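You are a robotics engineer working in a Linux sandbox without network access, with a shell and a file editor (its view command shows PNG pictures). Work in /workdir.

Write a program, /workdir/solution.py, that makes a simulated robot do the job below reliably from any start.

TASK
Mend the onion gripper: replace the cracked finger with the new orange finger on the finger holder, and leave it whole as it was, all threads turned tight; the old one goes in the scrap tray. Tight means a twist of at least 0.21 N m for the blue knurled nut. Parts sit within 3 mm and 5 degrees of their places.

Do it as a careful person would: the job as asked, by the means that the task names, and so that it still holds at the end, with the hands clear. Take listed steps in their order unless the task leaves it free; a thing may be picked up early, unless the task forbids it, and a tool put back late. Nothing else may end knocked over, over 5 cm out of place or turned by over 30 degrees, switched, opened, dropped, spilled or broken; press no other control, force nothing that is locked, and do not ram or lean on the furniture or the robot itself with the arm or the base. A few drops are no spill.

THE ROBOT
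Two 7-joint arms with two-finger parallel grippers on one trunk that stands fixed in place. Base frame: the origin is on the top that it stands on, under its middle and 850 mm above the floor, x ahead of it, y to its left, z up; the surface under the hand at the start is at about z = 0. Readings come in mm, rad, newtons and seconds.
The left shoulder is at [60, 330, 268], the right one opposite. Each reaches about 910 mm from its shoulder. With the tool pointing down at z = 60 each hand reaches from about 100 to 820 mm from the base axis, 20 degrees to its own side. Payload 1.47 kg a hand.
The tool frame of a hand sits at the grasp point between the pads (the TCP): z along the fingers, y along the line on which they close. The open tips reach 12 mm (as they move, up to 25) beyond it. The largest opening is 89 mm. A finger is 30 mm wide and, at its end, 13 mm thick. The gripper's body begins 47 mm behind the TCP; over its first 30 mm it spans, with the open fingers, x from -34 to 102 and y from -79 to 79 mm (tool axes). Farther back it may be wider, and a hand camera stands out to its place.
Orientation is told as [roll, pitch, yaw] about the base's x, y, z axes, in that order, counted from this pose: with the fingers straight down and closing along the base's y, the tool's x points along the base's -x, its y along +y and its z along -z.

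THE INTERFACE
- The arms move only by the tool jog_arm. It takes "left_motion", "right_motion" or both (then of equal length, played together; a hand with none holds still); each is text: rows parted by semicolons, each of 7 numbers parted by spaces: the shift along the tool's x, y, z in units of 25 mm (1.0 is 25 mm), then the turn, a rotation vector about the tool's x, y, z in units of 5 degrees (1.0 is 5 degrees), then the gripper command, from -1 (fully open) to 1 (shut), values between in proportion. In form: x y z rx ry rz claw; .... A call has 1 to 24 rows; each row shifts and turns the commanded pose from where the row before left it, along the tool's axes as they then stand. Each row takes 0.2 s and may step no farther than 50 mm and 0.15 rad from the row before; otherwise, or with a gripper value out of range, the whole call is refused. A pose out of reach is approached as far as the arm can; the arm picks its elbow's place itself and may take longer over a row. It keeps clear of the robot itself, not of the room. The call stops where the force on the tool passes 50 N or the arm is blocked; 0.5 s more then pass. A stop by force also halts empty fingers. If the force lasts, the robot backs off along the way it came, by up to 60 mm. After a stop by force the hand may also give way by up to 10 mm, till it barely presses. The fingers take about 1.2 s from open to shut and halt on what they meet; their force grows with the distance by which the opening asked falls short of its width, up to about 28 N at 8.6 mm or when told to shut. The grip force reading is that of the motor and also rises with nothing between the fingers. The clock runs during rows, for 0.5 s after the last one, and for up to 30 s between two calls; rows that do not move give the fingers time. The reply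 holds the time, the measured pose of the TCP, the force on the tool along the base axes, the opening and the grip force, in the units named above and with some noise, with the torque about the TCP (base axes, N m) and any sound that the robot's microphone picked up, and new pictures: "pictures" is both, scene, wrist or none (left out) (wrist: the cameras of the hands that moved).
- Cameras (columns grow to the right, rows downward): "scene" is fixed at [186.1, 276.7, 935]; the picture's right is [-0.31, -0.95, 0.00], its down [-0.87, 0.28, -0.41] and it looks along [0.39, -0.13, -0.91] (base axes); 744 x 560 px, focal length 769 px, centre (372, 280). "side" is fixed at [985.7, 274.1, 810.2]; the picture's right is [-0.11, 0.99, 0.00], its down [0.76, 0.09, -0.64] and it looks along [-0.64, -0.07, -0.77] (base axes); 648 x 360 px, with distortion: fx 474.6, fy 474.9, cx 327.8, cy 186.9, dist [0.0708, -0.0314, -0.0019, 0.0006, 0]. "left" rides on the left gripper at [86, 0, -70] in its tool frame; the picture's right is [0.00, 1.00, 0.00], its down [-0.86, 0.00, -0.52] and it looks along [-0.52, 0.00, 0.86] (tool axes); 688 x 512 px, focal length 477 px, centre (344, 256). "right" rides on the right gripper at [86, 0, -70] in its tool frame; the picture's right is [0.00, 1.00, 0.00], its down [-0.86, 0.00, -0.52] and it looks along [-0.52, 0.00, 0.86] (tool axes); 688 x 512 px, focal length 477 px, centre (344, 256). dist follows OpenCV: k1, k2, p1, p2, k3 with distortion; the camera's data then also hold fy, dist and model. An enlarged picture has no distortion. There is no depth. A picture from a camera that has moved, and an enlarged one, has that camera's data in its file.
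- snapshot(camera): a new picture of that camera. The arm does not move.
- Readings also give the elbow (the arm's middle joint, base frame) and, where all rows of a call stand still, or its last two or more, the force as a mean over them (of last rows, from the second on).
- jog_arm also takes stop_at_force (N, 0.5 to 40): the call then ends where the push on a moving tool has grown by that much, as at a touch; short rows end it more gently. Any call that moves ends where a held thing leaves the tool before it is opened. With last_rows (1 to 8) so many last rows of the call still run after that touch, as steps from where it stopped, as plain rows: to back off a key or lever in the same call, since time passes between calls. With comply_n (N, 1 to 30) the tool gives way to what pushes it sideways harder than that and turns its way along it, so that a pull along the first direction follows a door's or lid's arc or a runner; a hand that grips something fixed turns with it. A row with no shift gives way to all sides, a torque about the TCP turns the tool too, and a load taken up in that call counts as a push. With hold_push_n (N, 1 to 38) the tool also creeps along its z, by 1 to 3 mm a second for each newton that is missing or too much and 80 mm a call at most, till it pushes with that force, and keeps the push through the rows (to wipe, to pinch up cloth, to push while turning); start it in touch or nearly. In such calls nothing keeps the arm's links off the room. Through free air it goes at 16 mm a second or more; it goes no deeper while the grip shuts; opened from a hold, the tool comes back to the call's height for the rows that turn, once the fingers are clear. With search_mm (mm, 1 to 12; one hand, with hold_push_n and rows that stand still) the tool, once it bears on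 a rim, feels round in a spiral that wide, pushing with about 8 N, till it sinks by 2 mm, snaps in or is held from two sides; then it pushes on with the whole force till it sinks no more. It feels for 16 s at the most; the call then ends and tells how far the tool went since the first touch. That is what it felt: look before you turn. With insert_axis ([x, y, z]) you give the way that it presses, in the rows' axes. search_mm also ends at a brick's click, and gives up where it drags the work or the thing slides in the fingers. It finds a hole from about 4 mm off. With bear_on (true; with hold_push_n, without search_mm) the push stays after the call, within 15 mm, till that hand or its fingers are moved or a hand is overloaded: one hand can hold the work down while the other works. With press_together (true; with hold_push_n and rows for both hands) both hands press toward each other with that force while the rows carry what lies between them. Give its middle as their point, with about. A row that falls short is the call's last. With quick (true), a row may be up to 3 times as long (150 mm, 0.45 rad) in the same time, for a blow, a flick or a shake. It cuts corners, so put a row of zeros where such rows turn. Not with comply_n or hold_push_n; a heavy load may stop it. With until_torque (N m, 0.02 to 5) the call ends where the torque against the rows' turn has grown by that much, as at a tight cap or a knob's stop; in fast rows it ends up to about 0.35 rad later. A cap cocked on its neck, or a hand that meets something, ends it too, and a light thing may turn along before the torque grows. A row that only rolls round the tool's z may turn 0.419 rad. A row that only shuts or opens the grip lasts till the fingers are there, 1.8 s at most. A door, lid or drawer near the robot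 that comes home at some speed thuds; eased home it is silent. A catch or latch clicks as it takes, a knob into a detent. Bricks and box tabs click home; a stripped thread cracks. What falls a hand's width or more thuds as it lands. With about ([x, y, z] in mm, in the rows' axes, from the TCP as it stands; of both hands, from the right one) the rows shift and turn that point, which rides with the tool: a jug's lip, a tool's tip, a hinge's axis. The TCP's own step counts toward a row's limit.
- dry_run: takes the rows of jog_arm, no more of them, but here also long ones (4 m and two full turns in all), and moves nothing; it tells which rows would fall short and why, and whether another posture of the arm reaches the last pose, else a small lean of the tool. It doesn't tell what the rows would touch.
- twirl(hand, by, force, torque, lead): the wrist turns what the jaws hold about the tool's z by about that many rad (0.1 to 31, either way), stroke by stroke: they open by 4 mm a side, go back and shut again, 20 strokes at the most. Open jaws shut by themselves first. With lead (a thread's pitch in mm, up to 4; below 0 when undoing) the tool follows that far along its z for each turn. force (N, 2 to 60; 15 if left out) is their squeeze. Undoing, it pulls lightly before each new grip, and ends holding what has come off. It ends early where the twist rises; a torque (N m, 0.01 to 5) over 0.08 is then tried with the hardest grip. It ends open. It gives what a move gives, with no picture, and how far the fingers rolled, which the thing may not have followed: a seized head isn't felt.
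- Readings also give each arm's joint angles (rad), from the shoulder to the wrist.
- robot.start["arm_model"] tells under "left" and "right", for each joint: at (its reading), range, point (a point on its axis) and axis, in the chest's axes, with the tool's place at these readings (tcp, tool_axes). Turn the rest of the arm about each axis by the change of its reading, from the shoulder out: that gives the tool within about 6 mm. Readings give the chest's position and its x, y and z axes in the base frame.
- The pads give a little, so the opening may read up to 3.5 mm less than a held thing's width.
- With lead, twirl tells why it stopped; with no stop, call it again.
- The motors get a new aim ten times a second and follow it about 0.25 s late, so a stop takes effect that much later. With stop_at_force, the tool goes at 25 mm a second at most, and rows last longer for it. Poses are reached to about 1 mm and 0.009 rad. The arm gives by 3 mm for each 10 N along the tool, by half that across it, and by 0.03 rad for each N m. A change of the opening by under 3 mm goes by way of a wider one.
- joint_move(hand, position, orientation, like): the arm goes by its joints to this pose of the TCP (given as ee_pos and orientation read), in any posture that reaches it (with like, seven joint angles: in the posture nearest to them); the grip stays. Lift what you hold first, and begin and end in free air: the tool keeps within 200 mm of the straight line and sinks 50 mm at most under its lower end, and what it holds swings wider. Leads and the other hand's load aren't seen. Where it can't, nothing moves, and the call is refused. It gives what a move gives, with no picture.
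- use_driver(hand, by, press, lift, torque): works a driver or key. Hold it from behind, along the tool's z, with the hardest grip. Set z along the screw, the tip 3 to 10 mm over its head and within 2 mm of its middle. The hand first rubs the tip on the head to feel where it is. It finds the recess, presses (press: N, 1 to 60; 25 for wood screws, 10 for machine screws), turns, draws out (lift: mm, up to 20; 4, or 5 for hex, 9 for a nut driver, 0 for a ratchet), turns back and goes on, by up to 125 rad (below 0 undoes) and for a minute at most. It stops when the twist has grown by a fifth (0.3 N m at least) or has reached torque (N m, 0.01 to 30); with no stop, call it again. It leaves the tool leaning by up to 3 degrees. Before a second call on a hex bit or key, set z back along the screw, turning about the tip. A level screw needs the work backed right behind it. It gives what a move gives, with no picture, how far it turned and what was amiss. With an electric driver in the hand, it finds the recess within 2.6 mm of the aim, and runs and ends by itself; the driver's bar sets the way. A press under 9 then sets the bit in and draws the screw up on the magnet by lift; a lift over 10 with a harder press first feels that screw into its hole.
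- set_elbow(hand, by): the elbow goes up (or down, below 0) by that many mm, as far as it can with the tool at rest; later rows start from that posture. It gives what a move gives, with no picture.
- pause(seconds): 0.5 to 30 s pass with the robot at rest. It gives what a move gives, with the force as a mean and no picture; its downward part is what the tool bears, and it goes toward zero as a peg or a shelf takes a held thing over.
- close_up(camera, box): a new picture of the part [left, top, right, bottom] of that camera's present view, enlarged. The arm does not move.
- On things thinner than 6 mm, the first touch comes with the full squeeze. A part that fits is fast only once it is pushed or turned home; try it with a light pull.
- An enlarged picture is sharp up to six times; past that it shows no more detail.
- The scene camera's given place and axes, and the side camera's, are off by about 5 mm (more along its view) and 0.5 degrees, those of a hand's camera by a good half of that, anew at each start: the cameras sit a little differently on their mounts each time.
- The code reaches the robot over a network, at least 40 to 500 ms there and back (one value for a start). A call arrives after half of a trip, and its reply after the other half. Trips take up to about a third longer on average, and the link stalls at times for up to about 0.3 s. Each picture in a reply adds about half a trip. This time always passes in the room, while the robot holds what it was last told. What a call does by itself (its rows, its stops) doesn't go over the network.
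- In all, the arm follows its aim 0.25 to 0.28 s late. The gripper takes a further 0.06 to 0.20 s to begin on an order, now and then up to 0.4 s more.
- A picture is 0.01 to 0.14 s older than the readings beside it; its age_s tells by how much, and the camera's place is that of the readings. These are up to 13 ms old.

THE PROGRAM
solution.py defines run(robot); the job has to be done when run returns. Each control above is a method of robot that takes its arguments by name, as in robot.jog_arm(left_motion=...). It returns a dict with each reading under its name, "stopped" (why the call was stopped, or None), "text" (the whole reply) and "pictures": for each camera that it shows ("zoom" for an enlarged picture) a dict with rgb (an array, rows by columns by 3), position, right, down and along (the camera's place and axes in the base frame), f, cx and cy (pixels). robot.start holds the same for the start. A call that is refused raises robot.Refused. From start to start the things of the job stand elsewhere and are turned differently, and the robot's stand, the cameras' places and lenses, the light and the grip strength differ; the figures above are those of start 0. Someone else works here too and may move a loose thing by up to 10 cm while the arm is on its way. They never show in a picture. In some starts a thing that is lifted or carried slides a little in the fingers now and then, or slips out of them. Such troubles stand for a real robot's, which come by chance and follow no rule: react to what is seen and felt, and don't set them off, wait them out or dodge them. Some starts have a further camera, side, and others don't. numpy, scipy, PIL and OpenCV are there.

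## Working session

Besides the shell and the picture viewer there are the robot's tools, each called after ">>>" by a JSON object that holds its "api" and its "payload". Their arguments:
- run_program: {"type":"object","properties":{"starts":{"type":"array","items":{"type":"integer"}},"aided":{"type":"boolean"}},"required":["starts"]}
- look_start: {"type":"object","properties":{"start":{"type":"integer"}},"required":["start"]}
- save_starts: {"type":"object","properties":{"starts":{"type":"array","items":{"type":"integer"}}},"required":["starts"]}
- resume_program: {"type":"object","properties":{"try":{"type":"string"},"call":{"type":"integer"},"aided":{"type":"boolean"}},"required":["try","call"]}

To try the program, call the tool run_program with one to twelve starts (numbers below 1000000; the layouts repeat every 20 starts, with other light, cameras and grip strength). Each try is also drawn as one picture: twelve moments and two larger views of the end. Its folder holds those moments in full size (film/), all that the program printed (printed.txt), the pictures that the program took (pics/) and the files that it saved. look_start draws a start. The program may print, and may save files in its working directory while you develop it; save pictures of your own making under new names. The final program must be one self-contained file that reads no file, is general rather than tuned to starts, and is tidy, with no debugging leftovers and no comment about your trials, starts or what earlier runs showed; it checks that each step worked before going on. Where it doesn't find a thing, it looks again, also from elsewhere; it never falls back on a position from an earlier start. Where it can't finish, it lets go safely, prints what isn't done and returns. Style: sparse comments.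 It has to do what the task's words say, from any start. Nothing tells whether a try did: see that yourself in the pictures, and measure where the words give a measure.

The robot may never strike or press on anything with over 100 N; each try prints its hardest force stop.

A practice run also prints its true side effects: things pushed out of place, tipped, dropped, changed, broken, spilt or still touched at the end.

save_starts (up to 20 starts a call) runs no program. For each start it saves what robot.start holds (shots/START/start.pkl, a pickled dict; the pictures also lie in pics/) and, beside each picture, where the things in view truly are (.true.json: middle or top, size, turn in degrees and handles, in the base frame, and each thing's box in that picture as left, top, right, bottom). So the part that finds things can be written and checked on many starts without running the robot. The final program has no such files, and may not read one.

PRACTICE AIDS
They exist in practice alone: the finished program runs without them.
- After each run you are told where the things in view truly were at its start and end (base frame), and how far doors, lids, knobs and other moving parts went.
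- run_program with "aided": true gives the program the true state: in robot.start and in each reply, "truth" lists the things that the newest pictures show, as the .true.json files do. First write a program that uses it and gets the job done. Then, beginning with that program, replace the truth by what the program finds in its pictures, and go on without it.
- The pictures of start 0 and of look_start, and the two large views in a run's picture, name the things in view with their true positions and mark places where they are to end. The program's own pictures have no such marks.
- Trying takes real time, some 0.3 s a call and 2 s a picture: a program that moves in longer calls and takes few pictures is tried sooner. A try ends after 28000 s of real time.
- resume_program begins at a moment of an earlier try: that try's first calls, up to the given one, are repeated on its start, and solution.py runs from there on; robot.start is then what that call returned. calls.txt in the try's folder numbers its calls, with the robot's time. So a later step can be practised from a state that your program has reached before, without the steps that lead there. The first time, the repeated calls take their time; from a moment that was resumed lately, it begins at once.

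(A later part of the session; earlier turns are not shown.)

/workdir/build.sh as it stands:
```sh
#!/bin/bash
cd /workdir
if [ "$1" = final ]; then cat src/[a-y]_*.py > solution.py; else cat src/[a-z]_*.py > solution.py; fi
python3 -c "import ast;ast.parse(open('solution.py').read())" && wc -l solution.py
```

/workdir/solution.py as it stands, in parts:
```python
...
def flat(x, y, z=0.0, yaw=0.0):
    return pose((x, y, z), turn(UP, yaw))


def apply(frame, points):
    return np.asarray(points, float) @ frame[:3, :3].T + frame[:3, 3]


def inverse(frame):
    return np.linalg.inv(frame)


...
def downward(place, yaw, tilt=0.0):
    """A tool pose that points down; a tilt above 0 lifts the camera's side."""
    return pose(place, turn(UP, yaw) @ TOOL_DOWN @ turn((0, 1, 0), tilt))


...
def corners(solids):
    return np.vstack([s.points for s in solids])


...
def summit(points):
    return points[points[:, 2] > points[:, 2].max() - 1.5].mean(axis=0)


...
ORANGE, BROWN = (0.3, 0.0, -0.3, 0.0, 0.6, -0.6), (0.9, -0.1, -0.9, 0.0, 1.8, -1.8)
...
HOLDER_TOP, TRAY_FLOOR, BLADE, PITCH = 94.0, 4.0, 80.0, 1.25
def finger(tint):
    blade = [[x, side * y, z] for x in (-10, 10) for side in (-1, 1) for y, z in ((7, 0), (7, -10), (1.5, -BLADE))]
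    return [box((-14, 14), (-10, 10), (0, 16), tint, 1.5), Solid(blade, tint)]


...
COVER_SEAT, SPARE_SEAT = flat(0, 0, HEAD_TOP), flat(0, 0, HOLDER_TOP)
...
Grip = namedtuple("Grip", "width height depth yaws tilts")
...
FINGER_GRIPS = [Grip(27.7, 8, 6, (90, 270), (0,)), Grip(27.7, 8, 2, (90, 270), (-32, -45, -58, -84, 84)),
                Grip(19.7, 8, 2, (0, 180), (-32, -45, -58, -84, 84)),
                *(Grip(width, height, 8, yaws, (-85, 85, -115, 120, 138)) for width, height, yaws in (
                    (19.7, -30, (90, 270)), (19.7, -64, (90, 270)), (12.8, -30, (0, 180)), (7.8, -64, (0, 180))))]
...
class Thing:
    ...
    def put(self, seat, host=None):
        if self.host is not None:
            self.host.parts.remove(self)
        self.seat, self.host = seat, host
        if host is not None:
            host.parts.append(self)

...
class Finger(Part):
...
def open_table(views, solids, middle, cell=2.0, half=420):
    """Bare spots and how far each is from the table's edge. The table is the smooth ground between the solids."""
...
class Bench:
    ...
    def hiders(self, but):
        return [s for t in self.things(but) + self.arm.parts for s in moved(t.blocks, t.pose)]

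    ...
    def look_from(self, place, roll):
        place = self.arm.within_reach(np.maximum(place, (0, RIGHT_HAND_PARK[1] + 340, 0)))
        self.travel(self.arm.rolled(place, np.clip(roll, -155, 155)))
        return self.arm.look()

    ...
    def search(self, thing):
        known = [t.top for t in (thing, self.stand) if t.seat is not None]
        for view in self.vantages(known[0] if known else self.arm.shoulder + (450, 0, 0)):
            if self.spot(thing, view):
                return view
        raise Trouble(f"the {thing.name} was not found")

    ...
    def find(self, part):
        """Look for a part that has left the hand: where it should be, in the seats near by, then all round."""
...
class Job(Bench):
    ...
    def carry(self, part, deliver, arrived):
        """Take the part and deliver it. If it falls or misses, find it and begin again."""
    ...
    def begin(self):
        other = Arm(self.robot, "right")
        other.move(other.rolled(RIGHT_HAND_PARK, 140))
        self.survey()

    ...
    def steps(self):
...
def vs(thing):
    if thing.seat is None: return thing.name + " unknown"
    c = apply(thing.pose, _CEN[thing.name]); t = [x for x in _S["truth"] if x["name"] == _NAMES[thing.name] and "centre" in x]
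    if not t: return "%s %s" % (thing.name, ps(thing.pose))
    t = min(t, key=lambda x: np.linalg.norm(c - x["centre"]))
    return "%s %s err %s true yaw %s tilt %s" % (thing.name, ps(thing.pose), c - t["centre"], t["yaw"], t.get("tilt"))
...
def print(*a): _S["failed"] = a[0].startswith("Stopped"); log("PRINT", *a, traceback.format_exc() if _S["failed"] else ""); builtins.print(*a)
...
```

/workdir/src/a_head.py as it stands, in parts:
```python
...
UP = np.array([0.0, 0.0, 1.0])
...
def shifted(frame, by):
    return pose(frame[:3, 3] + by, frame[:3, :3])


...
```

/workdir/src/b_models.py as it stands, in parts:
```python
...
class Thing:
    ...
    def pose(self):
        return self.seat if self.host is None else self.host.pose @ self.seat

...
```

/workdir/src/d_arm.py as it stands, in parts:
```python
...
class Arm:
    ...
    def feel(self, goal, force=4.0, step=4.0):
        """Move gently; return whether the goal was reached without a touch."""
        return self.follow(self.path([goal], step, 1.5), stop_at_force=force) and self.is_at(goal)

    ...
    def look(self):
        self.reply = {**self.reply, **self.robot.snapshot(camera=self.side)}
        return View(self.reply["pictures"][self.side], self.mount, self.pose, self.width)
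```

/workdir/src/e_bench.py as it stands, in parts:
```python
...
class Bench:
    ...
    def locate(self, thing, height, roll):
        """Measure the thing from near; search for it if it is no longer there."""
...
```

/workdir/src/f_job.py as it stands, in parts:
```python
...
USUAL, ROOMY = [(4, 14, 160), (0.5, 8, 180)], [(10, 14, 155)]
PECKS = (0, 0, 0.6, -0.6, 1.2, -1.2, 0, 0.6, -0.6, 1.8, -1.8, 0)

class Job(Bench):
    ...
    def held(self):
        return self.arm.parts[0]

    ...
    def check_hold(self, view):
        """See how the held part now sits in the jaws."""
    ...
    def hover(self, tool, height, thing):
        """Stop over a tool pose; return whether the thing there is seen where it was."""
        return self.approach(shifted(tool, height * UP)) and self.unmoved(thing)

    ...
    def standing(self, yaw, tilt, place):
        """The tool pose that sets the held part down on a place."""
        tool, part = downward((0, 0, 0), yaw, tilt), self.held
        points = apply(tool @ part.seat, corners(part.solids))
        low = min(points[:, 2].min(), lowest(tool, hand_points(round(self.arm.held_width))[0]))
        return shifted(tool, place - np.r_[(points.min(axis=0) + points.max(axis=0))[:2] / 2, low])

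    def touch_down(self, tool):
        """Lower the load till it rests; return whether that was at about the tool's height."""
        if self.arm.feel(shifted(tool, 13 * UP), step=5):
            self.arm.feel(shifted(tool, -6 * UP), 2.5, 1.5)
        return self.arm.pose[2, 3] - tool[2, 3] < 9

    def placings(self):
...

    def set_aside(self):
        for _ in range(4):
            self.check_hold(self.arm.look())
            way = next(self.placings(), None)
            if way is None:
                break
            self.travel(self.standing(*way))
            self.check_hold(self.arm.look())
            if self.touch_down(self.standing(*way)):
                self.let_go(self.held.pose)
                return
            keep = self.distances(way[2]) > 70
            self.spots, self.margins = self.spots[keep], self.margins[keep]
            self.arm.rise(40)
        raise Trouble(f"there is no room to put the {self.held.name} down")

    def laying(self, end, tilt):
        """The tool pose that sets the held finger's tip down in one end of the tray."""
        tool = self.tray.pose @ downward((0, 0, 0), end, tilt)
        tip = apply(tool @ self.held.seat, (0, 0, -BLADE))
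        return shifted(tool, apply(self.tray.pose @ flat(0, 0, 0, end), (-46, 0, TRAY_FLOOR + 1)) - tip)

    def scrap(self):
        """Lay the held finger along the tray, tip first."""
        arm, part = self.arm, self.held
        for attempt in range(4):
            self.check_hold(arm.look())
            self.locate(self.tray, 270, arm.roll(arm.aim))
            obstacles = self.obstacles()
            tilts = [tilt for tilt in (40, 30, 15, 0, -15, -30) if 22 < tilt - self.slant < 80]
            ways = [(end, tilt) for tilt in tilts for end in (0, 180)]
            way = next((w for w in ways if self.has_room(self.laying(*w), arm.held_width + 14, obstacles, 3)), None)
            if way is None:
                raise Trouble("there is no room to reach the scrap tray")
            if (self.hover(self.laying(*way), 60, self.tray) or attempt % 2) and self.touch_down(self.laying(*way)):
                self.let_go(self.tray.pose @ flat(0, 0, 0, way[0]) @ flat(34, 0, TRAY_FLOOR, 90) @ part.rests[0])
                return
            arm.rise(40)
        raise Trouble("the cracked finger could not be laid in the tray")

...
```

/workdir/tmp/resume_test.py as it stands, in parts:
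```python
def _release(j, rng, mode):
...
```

```bash
cd /workdir && python3 - <<'E'
p='src/f_job.py'; s=open(p).read()
s=s.replace('''    def touch_down(self, tool):
        """Lower the load till it rests; return whether that was at about the tool's height."""
        if self.arm.feel(shifted(tool, 13 * UP), step=5):
            self.arm.feel(shifted(tool, -6 * UP), 2.5, 1.5)
        return self.arm.pose[2, 3] - tool[2, 3] < 9
''','''    def touch_down(self, tool, slack):
        """Lower the load till it rests; return whether that was within slack of the tool's height."""
        if self.arm.feel(shifted(tool, (slack + 4) * UP), step=5):
            self.arm.feel(shifted(tool, -6 * UP), 2.5, 1.5)
        return self.arm.pose[2, 3] - tool[2, 3] < slack
''')
s=s.replace('''    def set_aside(self):
        for _ in range(4):
''','''    def set_aside(self):
        for slack in TOUCH_SLACKS:
''')
s=s.replace('''            if self.touch_down(self.standing(*way)):
''','''            if self.touch_down(self.standing(*way), slack):
''')
s=s.replace('''        for attempt in range(4):
            self.check_hold(arm.look())
            self.locate(self.tray''','''        for attempt, slack in enumerate(TOUCH_SLACKS):
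            self.check_hold(arm.look())
            self.locate(self.tray''')
s=s.replace('''            if (self.hover(self.laying(*way), 60, self.tray) or attempt % 2) and self.touch_down(self.laying(*way)):
''','''            over_tray = self.hover(self.laying(*way), 60, self.tray) or attempt % 2
            if over_tray and self.touch_down(self.laying(*way), slack):
''')
s=s.replace('''PECKS = (0, 0, 0.6''','''TOUCH_SLACKS = (9, 14, 17, 20)
PECKS = (0, 0, 0.6''')
open(p,'w').write(s)
E
diff <(cat tmp/src_038/f_job.py) src/f_job.py | grep -n "slack" ; head -c 1500 runs/041_start104/calls.txt; ls tmp | head -80
```

```text
107:>     def touch_down(self, tool, slack):
108:>         """Lower the load till it rests; return whether that was within slack of the tool's height."""
109:>         if self.arm.feel(shifted(tool, (slack + 4) * UP), step=5):
113:>         return self.arm.pose[2, 3] - tool[2, 3] < slack
141:>         for slack in TOUCH_SLACKS:
145:>             if self.touch_down(self.standing(*way), slack):
153:>         for attempt, slack in enumerate(TOUCH_SLACKS):
158:>             if over_tray and self.touch_down(self.laying(*way), slack):
1 4.5 s jog_arm
2 15.2 s jog_arm
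3 15.3 s snapshot
4 20.5 s jog_arm
5 20.6 s snapshot
6 23.9 s jog_arm
7 24.0 s snapshot
8 27.3 s jog_arm
9 27.4 s snapshot
10 30.2 s jog_arm
11 30.3 s snapshot
12 37.1 s jog_arm
13 39.3 s jog_arm
14 39.4 s snapshot
15 44.7 s jog_arm
16 44.8 s snapshot
17 49.7 s jog_arm
18 49.9 s snapshot
19 52.1 s jog_arm
20 54.3 s jog_arm
21 54.5 s snapshot
22 56.0 s jog_arm
23 56.8 s jog_arm
24 56.9 s snapshot
25 58.8 s jog_arm
26 60.0 s jog_arm
27 60.8 s jog_arm
28 61.0 s snapshot
29 62.1 s jog_arm
30 62.9 s jog_arm
31 64.4 s jog_arm
32 65.8 s jog_arm
33 69.0 s jog_arm
34 70.5 s jog_arm
35 71.3 s jog_arm
36 73.0 s jog_arm
37 76.5 s jog_arm
38 76.6 s snapshot
39 77.7 s jog_arm
40 78.5 s jog_arm
41 80.0 s jog_arm
42 83.4 s jog_arm
43 84.5 s jog_arm
44 85.4 s jog_arm
45 87.1 s jog_arm
46 90.6 s jog_arm
47 90.7 s snapshot
48 91.8 s jog_arm
49 92.7 s jog_arm
50 94.1 s jog_arm
51 97.5 s jog_arm
52 98.7 s jog_arm
53 99.6 s jog_arm
54 100.6 s jog_arm
55 104.0 s jog_arm
56 104.1 s snapshot
57 105.2 s jog_arm
58 106.1 s jog_arm
59 107.5 s jog_arm
60 110.9 s jog_arm
61 112.2 s jog_arm
62 113.1 s jog_arm
63 114.1 s jog_arm
64 117.5 s jog_arm
65 117.7 s snapshot
66 118.8 s jog_arm
67 119.6 s jog_arm
68 120.8 s jog_arm
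69 124.2 s jog_arm
70 125.6 s jog_arm
71 126.5 s jog_arm
72 127.7 s jog_arm
73 131.1 s jog_arm
74 131.2 s snapshot
75 132.3 s jog_arm
76 133.2 s jog_arm
77 134.4 s jog_arm
78 137.8 s jog_arm
79 139.1 s jog_arm
80 140.0 s jog_arm
81 141.2 s jog_arm
82 144.6a.png
b.png
base.py
cover_views.png
layouts.pkl
layouts.py
log.txt
m.png
mc.py
mc_res.pkl
mc_show.py
resume_test.py
sc0.png
sc12.png
sc18.png
sc6.png
sol_013.py
sol_017_debug.py
sol_025_debug.py
sol_027.py
sol_038.py
spots.png
src_013
src_017
src_027
src_038
t.py
view_cover.py
```

```bash
cd /workdir && grep -E "calibrate share|refit .*holder|measure .*True (nut|cover)" runs/041_start104/log.txt | cut -c1-200; sed -n 200,206p runs/041_start104/calls.txt; cat tmp/base.py | head -30
```

```text
  30.2 #11   calibrate share 0.96 onion gripper [500.5 370.7 0.0 y98 l0.0] err [ 0.  -0.6 -0.5] true yaw -172.0 tilt 0 mount [-0.2 -1.8 -2.1  0.3  0.3  0.2]
  49.7 #18   refit share 0.91 True finger holder [472.5 209.0 0.0 y79 l0.0] err [ 0.5 -1.  -0. ] true yaw 79.0 tilt 0
 178.3 #101    measure share 1.00 True nut [582.6 219.0 0.0 y6 l0.0] err [ 0.6 -1.   0. ] true yaw 107.0 tilt 0
 223.3 #131     measure share 0.93 True cover [659.5 337.9 1.5 y71 l1.9] err [-0.5 -1.4  0.9] true yaw 161.0 tilt 0
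200 425.9 s jog_arm
201 426.0 s snapshot
202 429.3 s jog_arm
203 429.4 s snapshot
204 430.0 s dry_run
205 431.1 s jog_arm
206 434.5 s jog_arm
"""Mend the onion gripper: nut off, cover off, swap the cracked finger, cover on, nut tight.

Lengths are in mm, angles in degrees unless a name says otherwise. A pose is a 4 x 4 matrix.
"""
import re
from collections import namedtuple
from contextlib import suppress
from functools import lru_cache

import cv2
import numpy as np
from scipy.spatial import ConvexHull
from scipy.spatial.transform import Rotation

UP = np.array([0.0, 0.0, 1.0])
TOOL_DOWN = np.diag([-1.0, 1.0, -1.0])


class Trouble(Exception):
    """A step could not be done."""


class Lost(Trouble):
    """A part is not where it should be."""


# ---------------------------------------------------------------- geometry

def turn(axis, angle):
    return Rotation.from_rotvec(np.radians(angle) * unit(axis)).as_matrix()
```

```bash
cd /workdir && ./build.sh >/dev/null && cat >> solution.py <<'E'

def _run(robot):
    j = Job(robot)
    j.arm.mount[:] = [-0.2, -1.8, -2.1, 0.3, 0.3, 0.2]
    j.stand.put(flat(500.5, 370.7, 0, 98)); j.holder.put(flat(472.5, 209, 0, 79)); j.tray.put(flat(531.8, 55.4, 0, 72))
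    j.nut.put(flat(582.6, 219, 0, 6)); j.cover.put(flat(659.5, 337.9, 0, 71))
    j.old = min(j.fingers, key=lambda f: np.linalg.norm(f.pose[:2, 3] - (496, 405)))
    j.old.name, j.old.solids, j.slot = "cracked finger", finger(BROWN), j.old.seat
    j.old.homes = [(j.slot, j.stand)]; j.new.homes = [(j.slot, j.stand), (SPARE_SEAT, j.holder)]
    j.arm.opening = j.arm.width
    j.old.put(flat(466, 133, 0, 0) @ j.old.rests[0])
    views = [j.look_from(np.array([500, 150, 350.]), roll) for roll in (85, -70)]
    j.old.put(flat(643.5, 210, 0, -164) @ j.old.rests[1])
    j.spots, j.margins = open_table(views, j.hiders(None), np.array([500, 210, 0.]))
    j.find(j.old)
    for _, step in j.steps()[4:]:
        step()
    print("The onion gripper is mended.")
E
```

```text
(no output)
```

>>> {"api": "resume_program", "payload": {"try": "041_start104", "call": 203, "aided": true}}

```text
start 104: the program ran to its end; ended at 876 s after 60 calls; force stops 0; side effects: grip worn on the floor; grip worn was dropped, not set down; picture: runs/042_start104/film.png
truly, at the start (base frame, mm): onion gripper middle [503.0, 354.0, 77.0], turned -172.0 degrees; orange finger middle [505.0, 338.0, 76.0], turned -172.0 degrees; orange finger middle [534.0, 376.0, 76.0], turned -82.0 degrees; orange finger middle [467.0, 366.0, 76.0], turned -82.0 degrees; orange finger middle [472.0, 210.0, 62.0], turned 79.0 degrees; round cover middle [500.0, 371.0, 132.0], turned -172.0 degrees; blue knurled nut middle [500.0, 371.0, 149.0], turned -172.0 degrees; cracked finger middle [496.0, 405.0, 76.0], turned -172.0 degrees; grip scrap top [531.0, 57.0, 4.0], turned 72.0 degrees; onion middle [266.0, 496.0, 36.0], turned 0.0 degrees; onion middle [258.0, 417.0, 31.0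], turned 0.0 degrees; scrap tray middle [531.0, 57.0, 13.0], turned 72.0 degrees; finger holder middle [472.0, 210.0, 47.0], turned 79.0 degrees; onion middle [250.0, 20.0, 31.0], turned 0.0 degrees; onion middle [124.0, 510.0, 33.0], turned 0.0 degrees
truly, at the end (base frame, mm): onion gripper middle [503.0, 354.0, 77.0], turned -172.0 degrees; orange finger middle [505.0, 338.0, 76.0], turned -172.0 degrees; orange finger middle [534.0, 376.0, 76.0], turned -82.0 degrees; orange finger middle [467.0, 366.0, 76.0], turned -82.0 degrees; orange finger middle [472.0, 210.0, 62.0], turned 79.0 degrees; round cover middle [641.0, 351.0, 9.0], turned 160.0 degrees; blue knurled nut middle [582.0, 221.0, 8.0], turned 107.0 degrees; cracked finger middle [250.0, 622.0, -838.0], turned -12.0 degrees; grip scrap top [531.0, 57.0, 4.0], turned 72.0 degrees; onion middle [179.0, -620.0, 36.0], turned 0.0 degrees; onion middle [250.0, 20.0, 31.0], turned 0.0 degrees; scrap tray middle [531.0, 57.0, 13.0], turned 72.0 degrees; onion middle [240.0, -310.0, 36.0], turned 0.0 degrees; onion middle [40.0, -470.0, 36.0], turned 0.0 degrees
):
  File "solution.py", line 1530, in run
    try: _run(Spy(robot))
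         ~~~~^^^^^^^^^^^^
  File "solution.py", line 1568, in _run
    j.find(j.old)
    ~~~~~~^^^^^^^
  File "solution.py", line 1509, in g
    try: r = f(self, *a, **k)
             ~^^^^^^^^^^^^^^^
  File "solution.py", line 942, in find
    self.search(part)
    ~~~~~~~~~~~^^^^^^
  File "solution.py", line 1509, in g
    try: r = f(self, *a, **k)
             ~^^^^^^^^^^^^^^^
  File "solution.py", line 922, in search
    raise Trouble(f"the {thing.name} was not found")
<run_path>.Trouble: the cracked finger was not found
```

```bash
cd /workdir && ./build.sh >/dev/null && sed -n '1,/^def _run/p' tmp/resume_test.py | sed '$d' >> solution.py && cat >> solution.py <<'E'
def _run(robot):
    j = Job(robot); rng = np.random.default_rng(); j.begin()
    part = j.new; part.homes = [(SPARE_SEAT, j.holder)]
    part.grips = [Grip(19.7, 8, 6, (0, 180), (0,))]
    state = []
    def deliver():
        state.append(1); part.grips = FINGER_GRIPS; _release(j, rng, "edge")
    j.carry(part, deliver, lambda q: bool(state))
    builtins.print("released", vs(part)[:110])
    t0 = Job.touch_down
    def td(self, tool, slack):
        r = t0(self, tool, slack); builtins.print("touch", round(self.arm.pose[2, 3] - tool[2, 3], 1), slack, r, "w", self.arm.width); return r
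    Job.touch_down = td
    j.carry(part, j.scrap, j.in_tray)
    builtins.print("in tray", vs(part)[:110])
E
```

```text
(no output)
```

>>> {"api": "run_program", "payload": {"starts": [104,110,113,115,118,119], "aided": true}}

```text
start 104: the program ran to its end; ended at 258 s after 101 calls; force stops 0; side effects: none; picture: runs/043_start104/film.png
truly, at the start (base frame, mm): onion gripper middle [503.0, 354.0, 77.0], turned -172.0 degrees; orange finger middle [505.0, 338.0, 76.0], turned -172.0 degrees; orange finger middle [534.0, 376.0, 76.0], turned -82.0 degrees; orange finger middle [467.0, 366.0, 76.0], turned -82.0 degrees; orange finger middle [472.0, 210.0, 62.0], turned 79.0 degrees; round cover middle [500.0, 371.0, 132.0], turned -172.0 degrees; blue knurled nut middle [500.0, 371.0, 149.0], turned -172.0 degrees; cracked finger middle [496.0, 405.0, 76.0], turned -172.0 degrees; grip scrap top [531.0, 57.0, 4.0], turned 72.0 degrees; onion middle [266.0, 496.0, 36.0], turned 0.0 degrees; onion middle [258.0, 417.0, 31.0], turned 0.0 degrees; scrap tray middle [531.0, 57.0, 13.0], turned 72.0 degrees; finger holder middle [472.0, 210.0, 47.0], turned 79.0 degrees; onion middle [250.0, 20.0, 31.0], turned 0.0 degrees; onion middle [124.0, 510.0, 33.0], turned 0.0 degrees
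truly, at the end (base frame, mm): onion gripper middle [503.0, 354.0, 77.0], turned -172.0 degrees; orange finger middle [505.0, 338.0, 76.0], turned -172.0 degrees; orange finger middle [534.0, 376.0, 76.0], turned -82.0 degrees; orange finger middle [467.0, 366.0, 76.0], turned -82.0 degrees; orange finger middle [531.0, 58.0, 16.0], turned 72.0 degrees; round cover middle [500.0, 371.0, 132.0], turned -172.0 degrees; blue knurled nut middle [500.0, 371.0, 149.0], turned -172.0 degrees; cracked finger middle [496.0, 405.0, 76.0], turned -172.0 degrees; grip scrap top [531.0, 57.0, 4.0], turned 72.0 degrees; scrap tray middle [531.0, 57.0, 13.0], turned 72.0 degrees; finger holder middle [472.0, 210.0, 47.0], turned 79.0 degrees; onion middle [250.0, 20.0, 31.0], turned 0.0 degrees; onion middle [179.0, -620.0, 36.0], turned 0.0 degrees; onion middle [240.0, -310.0, 36.0], turned 0.0 degrees; onion middle [40.0, -470.0, 36.0], turned 0.0 degrees
released new finger [410.5 305.3 14.0 y106 l87.8] err [ 0.4 -0.5  0.8] true yaw 116.0 tilt 87
touch 10.4 9 False w 20.1
touch 9.9 14 True w 20.1
in tray new finger [541.7 87.8 18.0 y53 l87.9] err [ 0.7 -0.5  0.9] true yaw 72.0 tilt 87

start 110: the program ran to its end; ended at 248 s after 96 calls; force stops 0; side effects: none; picture: runs/043_start110/film.png
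truly, at the start (base frame, mm): onion gripper middle [595.0, 353.0, 77.0], turned 175.0 degrees; orange finger middle [593.0, 336.0, 76.0], turned 175.0 degrees; orange finger middle [630.0, 367.0, 76.0], turned -95.0 degrees; orange finger middle [562.0, 373.0, 76.0], turned -95.0 degrees; orange finger middle [465.0, 262.0, 62.0], turned 100.0 degrees; round cover middle [596.0, 371.0, 132.0], turned 174.0 degrees; blue knurled nut middle [596.0, 370.0, 149.0], turned 175.0 degrees; cracked finger middle [599.0, 404.0, 76.0], turned 175.0 degrees; grip scrap top [538.0, 34.0, 4.0], turned 128.0 degrees; onion middle [250.0, 20.0, 31.0], turned 0.0 degrees; onion middle [266.0, 496.0, 36.0], turned 0.0 degrees; onion middle [258.0, 417.0, 31.0], turned 0.0 degrees; onion middle [124.0, 510.0, 33.0], turned 0.0 degrees; scrap tray middle [538.0, 34.0, 13.0], turned 128.0 degrees; finger holder middle [465.0, 262.0, 47.0], turned 100.0 degrees
truly, at the end (base frame, mm): onion gripper middle [595.0, 353.0, 77.0], turned 175.0 degrees; orange finger middle [593.0, 336.0, 76.0], turned 175.0 degrees; orange finger middle [630.0, 367.0, 76.0], turned -95.0 degrees; orange finger middle [562.0, 373.0, 76.0], turned -95.0 degrees; orange finger middle [533.0, 41.0, 16.0], turned 128.0 degrees; round cover middle [596.0, 371.0, 132.0], turned 174.0 degrees; blue knurled nut middle [596.0, 370.0, 149.0], turned 175.0 degrees; cracked finger middle [599.0, 404.0, 76.0], turned 175.0 degrees; grip scrap top [538.0, 34.0, 4.0], turned 128.0 degrees; scrap tray middle [538.0, 34.0, 13.0], turned 128.0 degrees; finger holder middle [465.0, 262.0, 47.0], turned 100.0 degrees; onion middle [250.0, 20.0, 31.0], turned 0.0 degrees; onion middle [179.0, -620.0, 36.0], turned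 0.0 degrees; onion middle [240.0, -310.0, 36.0], turned 0.0 degrees; onion middle [40.0, -470.0, 36.0], turned 0.0 degrees
released new finger [589.1 233.4 13.9 y-151 l87.5] err [ 0.8 -0.6  0.5] true yaw -150.0 tilt 87
touch 10.5 9 False w 19.8
touch 12.3 14 True w 19.8
in tray new finger [512.5 65.8 19.7 y-140 l90.4] err [-0.6 -0.3  3.9] true yaw 128.0 tilt 87

start 113: the program ran to its end; ended at 278 s after 108 calls; force stops 0; side effects: none; picture: runs/043_start113/film.png
truly, at the start (base frame, mm): onion gripper middle [553.0, 306.0, 77.0], turned -175.0 degrees; orange finger middle [554.0, 290.0, 76.0], turned -175.0 degrees; orange finger middle [585.0, 326.0, 76.0], turned -85.0 degrees; orange finger middle [518.0, 321.0, 76.0], turned -85.0 degrees; orange finger middle [477.0, 58.0, 62.0], turned 77.0 degrees; round cover middle [551.0, 323.0, 132.0], turned -175.0 degrees; blue knurled nut middle [552.0, 324.0, 149.0], turned -175.0 degrees; cracked finger middle [549.0, 357.0, 76.0], turned -175.0 degrees; grip scrap top [582.0, -14.0, 4.0], turned 82.0 degrees; onion middle [266.0, 446.0, 36.0], turned 0.0 degrees; onion middle [258.0, 367.0, 31.0], turned 0.0 degrees; finger holder middle [477.0, 58.0, 47.0], turned 77.0 degrees; onion middle [124.0, 460.0, 33.0], turned 0.0 degrees; onion middle [250.0, -30.0, 31.0], turned 0.0 degrees; onion middle [265.0, 824.0, 37.0], turned 0.0 degrees
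truly, at the end (base frame, mm): onion gripper middle [553.0, 306.0, 77.0], turned -175.0 degrees; orange finger middle [554.0, 290.0, 76.0], turned -175.0 degrees; orange finger middle [585.0, 326.0, 76.0], turned -85.0 degrees; orange finger middle [583.0, -8.0, 16.0], turned 81.0 degrees; round cover middle [551.0, 323.0, 132.0], turned -175.0 degrees; blue knurled nut middle [552.0, 324.0, 149.0], turned -175.0 degrees; cracked finger middle [549.0, 357.0, 76.0], turned -175.0 degrees; grip scrap top [582.0, -14.0, 4.0], turned 82.0 degrees; scrap tray middle [582.0, -14.0, 13.0], turned 82.0 degrees; finger holder middle [477.0, 58.0, 47.0], turned 77.0 degrees; onion middle [240.0, -360.0, 36.0], turned 0.0 degrees; onion middle [179.0, -670.0, 36.0], turned 0.0 degrees; onion middle [250.0, -30.0, 31.0], turned 0.0 degrees; onion middle [40.0, -520.0, 36.0], turned 0.0 degrees
released new finger [499.6 192.3 15.9 y-143 l87.5] err [-2.  -0.9  2.5] true yaw -60.0 tilt 87
touch 17.5 9 False w 20.2
touch 12.7 14 True w 20.2
in tray new finger [589.1 24.3 18.7 y47 l86.7] err [1.  0.7 0.8] true yaw 81.0 tilt 87

start 115: the program ran to its end; ended at 344 s after 116 calls; force stops 0; side effects: none; picture: runs/043_start115/film.png
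truly, at the start (base frame, mm): onion gripper middle [558.0, 349.0, 77.0], turned -178.0 degrees; orange finger middle [559.0, 333.0, 76.0], turned -178.0 degrees; orange finger middle [592.0, 368.0, 76.0], turned -88.0 degrees; orange finger middle [524.0, 365.0, 76.0], turned -88.0 degrees; orange finger middle [436.0, 257.0, 62.0], turned 88.0 degrees; round cover middle [557.0, 367.0, 132.0], turned -178.0 degrees; blue knurled nut middle [558.0, 367.0, 149.0], turned -178.0 degrees; cracked finger middle [556.0, 400.0, 76.0], turned -178.0 degrees; grip scrap top [512.0, 110.0, 4.0], turned -6.0 degrees; scrap tray middle [512.0, 110.0, 13.0], turned -6.0 degrees; onion middle [250.0, 20.0, 31.0], turned 0.0 degrees; finger holder middle [436.0, 257.0, 47.0], turned 88.0 degrees; onion middle [266.0, 496.0, 36.0], turned 0.0 degrees; onion middle [258.0, 417.0, 31.0], turned 0.0 degrees
truly, at the end (base frame, mm): onion gripper middle [558.0, 349.0, 77.0], turned -178.0 degrees; orange finger middle [592.0, 368.0, 76.0], turned -88.0 degrees; orange finger middle [524.0, 365.0, 76.0], turned -88.0 degrees; orange finger middle [506.0, 111.0, 16.0], turned -6.0 degrees; round cover middle [557.0, 367.0, 132.0], turned -178.0 degrees; blue knurled nut middle [558.0, 367.0, 149.0], turned -178.0 degrees; cracked finger middle [556.0, 400.0, 76.0], turned -178.0 degrees; grip scrap top [512.0, 110.0, 4.0], turned -6.0 degrees; scrap tray middle [512.0, 110.0, 13.0], turned -6.0 degrees; finger holder middle [436.0, 257.0, 47.0], turned 88.0 degrees; onion middle [250.0, 20.0, 31.0], turned 0.0 degrees; onion middle [179.0, -620.0, 36.0], turned 0.0 degrees; onion middle [240.0, -310.0, 36.0], turned 0.0 degrees; onion middle [40.0, -470.0, 36.0], turned 0.0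 degrees
released new finger [584.3 234.5 15.9 y-69 l86.8] err [ 2.  -2.6  2.1] true yaw 30.0 tilt 87
touch 8.7 9 True w 20.1
in tray new finger [475.0 115.3 18.9 y101 l87.7] err [0.8 0.9 1.6] true yaw -6.0 tilt 87

start 118: the program ran to its end; ended at 384 s after 144 calls; force stops 0; side effects: none; picture: runs/043_start118/film.png
truly, at the start (base frame, mm): onion gripper middle [449.0, 347.0, 77.0], turned -173.0 degrees; orange finger middle [451.0, 330.0, 76.0], turned -173.0 degrees; orange finger middle [480.0, 368.0, 76.0], turned -83.0 degrees; orange finger middle [413.0, 360.0, 76.0], turned -83.0 degrees; orange finger middle [479.0, 104.0, 62.0], turned 100.0 degrees; round cover middle [446.0, 364.0, 132.0], turned -173.0 degrees; blue knurled nut middle [446.0, 364.0, 149.0], turned -173.0 degrees; cracked finger middle [442.0, 398.0, 76.0], turned -173.0 degrees; grip scrap top [574.0, 114.0, 4.0], turned 85.0 degrees; finger holder middle [479.0, 104.0, 47.0], turned 100.0 degrees; onion middle [200.0, 20.0, 31.0], turned 0.0 degrees; onion middle [208.0, 417.0, 31.0], turned 0.0 degrees; onion middle [216.0, 496.0, 36.0], turned 0.0 degrees; scrap tray middle [574.0, 114.0, 13.0], turned 85.0 degrees; onion middle [74.0, 510.0, 33.0], turned 0.0 degrees
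truly, at the end (base frame, mm): onion gripper middle [449.0, 347.0, 77.0], turned -173.0 degrees; orange finger middle [451.0, 330.0, 76.0], turned -173.0 degrees; orange finger middle [480.0, 368.0, 76.0], turned -83.0 degrees; orange finger middle [413.0, 360.0, 76.0], turned -83.0 degrees; orange finger middle [574.0, 120.0, 16.0], turned 86.0 degrees; round cover middle [446.0, 364.0, 132.0], turned -173.0 degrees; blue knurled nut middle [446.0, 364.0, 149.0], turned -173.0 degrees; cracked finger middle [442.0, 398.0, 76.0], turned -173.0 degrees; grip scrap top [574.0, 114.0, 4.0], turned 85.0 degrees; scrap tray middle [574.0, 114.0, 13.0], turned 85.0 degrees; finger holder middle [479.0, 104.0, 47.0], turned 100.0 degrees; onion middle [129.0, -620.0, 36.0], turned 0.0 degrees; onion middle [190.0, -310.0, 36.0], turned 0.0 degrees
released new finger [443.2 237.5 15.0 y-74 l87.9] err [ 1.8 -0.4  1.8] true yaw -150.0 tilt 87
touch 9.1 9 False w 19.9
touch 11.2 14 True w 19.9
in tray new finger [576.3 152.1 18.3 y140 l87.9] err [-0.   0.2  1.2] true yaw 86.0 tilt 87

start 119: the program ran to its end; ended at 254 s after 99 calls; force stops 0; side effects: none; picture: runs/043_start119/film.png
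truly, at the start (base frame, mm): onion gripper middle [422.0, 357.0, 77.0], turned -169.0 degrees; orange finger middle [425.0, 341.0, 76.0], turned -169.0 degrees; orange finger middle [452.0, 381.0, 76.0], turned -79.0 degrees; orange finger middle [385.0, 368.0, 76.0], turned -79.0 degrees; orange finger middle [449.0, 221.0, 62.0], turned 104.0 degrees; round cover middle [418.0, 375.0, 132.0], turned -170.0 degrees; blue knurled nut middle [418.0, 375.0, 149.0], turned -169.0 degrees; cracked finger middle [412.0, 408.0, 76.0], turned -169.0 degrees; grip scrap top [561.0, 5.0, 4.0], turned 119.0 degrees; onion middle [200.0, 20.0, 31.0], turned 0.0 degrees; onion middle [216.0, 496.0, 36.0], turned 0.0 degrees; onion middle [208.0, 417.0, 31.0], turned 0.0 degrees; finger holder middle [449.0, 221.0, 47.0], turned 104.0 degrees
truly, at the end (base frame, mm): onion gripper middle [422.0, 357.0, 77.0], turned -169.0 degrees; orange finger middle [425.0, 341.0, 76.0], turned -169.0 degrees; orange finger middle [452.0, 381.0, 76.0], turned -79.0 degrees; orange finger middle [561.0, 4.0, 16.0], turned 118.0 degrees; round cover middle [418.0, 375.0, 132.0], turned -170.0 degrees; blue knurled nut middle [418.0, 375.0, 149.0], turned -169.0 degrees; grip scrap top [561.0, 5.0, 4.0], turned 119.0 degrees; scrap tray middle [561.0, 5.0, 13.0], turned 119.0 degrees; finger holder middle [449.0, 221.0, 47.0], turned 104.0 degrees; onion middle [129.0, -620.0, 36.0], turned 0.0 degrees; onion middle [190.0, -310.0, 36.0], turned 0.0 degrees; onion middle [200.0, 20.0, 31.0], turned 0.0 degrees
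released new finger [545.0 298.1 14.1 y33 l87.8] err [-0.6 -0.8  0.9] true yaw 61.0 tilt 87
touch 9.7 9 False w 20.0
touch 10.7 14 True w 20.0
in tray new finger [542.2 31.0 20.2 y-145 l91.6] err [-2.9 -0.8  5.1] true yaw 118.0 tilt 87
```

```bash
cd /workdir && python3 - <<'E'
p='src/f_job.py'; s=open(p).read()
old='''        tip = apply(tool @ self.held.seat, (0, 0, -BLADE))
        return shifted(tool, apply(self.tray.pose @ flat(0, 0, 0, end), (-46, 0, TRAY_FLOOR + 1)) - tip)
'''
new='''        tip = -summit(-apply(tool @ self.held.seat, corners(self.held.solids)))
        return shifted(tool, apply(self.tray.pose @ flat(0, 0, 0, end), (-46, 0, TRAY_FLOOR)) - tip)
'''
assert old in s
open(p,'w').write(s.replace(old,new))
E
./build.sh final && awk 'length>120' solution.py && python3 - <<'E'
import ast,re,collections,importlib.util,numpy as np
src=open('/workdir/solution.py').read()
t=ast.parse(src); names=set()
for n in ast.walk(t):
    if isinstance(n,(ast.FunctionDef,ast.ClassDef)): names.add(n.name)
    if isinstance(n,ast.Name) and isinstance(n.ctx,ast.Store): names.add(n.id)
    if isinstance(n,ast.Attribute) and isinstance(n.ctx,ast.Store): names.add(n.attr)
    if isinstance(n,ast.alias): names.add((n.asname or n.name).split('.')[0])
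c=collections.Counter(re.findall(r'\w+',src))
print("used once:",[n for n in names if c[n]<2])
print([l for l in src.split('\n') if re.search(r'\b(truth|open\(|pickle|debug|trial)',l)])
sp=importlib.util.spec_from_file_location('s','/workdir/solution.py'); m=importlib.util.module_from_spec(sp); sp.loader.exec_module(m)
# lowest point against the old tip middle, for the usual and the narrow grip at several angles
f=m.Finger('f')
for yaw in (90,0):
    for a in (25,40,60,78):
        seat=m.inverse(m.downward((0,0,27),yaw,0)); tool=m.downward((0,0,0),0,a)
        pts=m.apply(tool@seat,m.corners(f.solids))
        print(yaw,a,np.round(-m.summit(-pts)-m.apply(tool@seat,(0,0,-80)),1))
E
grep -c "#" solution.py
```

```text
1442 solution.py
used once: []
[]
90 25 [ 0. -0.  0.]
90 40 [ 1.1 -0.  -1. ]
90 60 [ 0.8 -0.  -1.3]
90 78 [ 0.3 -0.  -1.5]
0 25 [ 9.1 -0.  -4.2]
0 40 [ 7.7 -0.  -6.4]
0 60 [ 5.  -0.  -8.7]
0 78 [ 2.1 -0.  -9.8]
12
```

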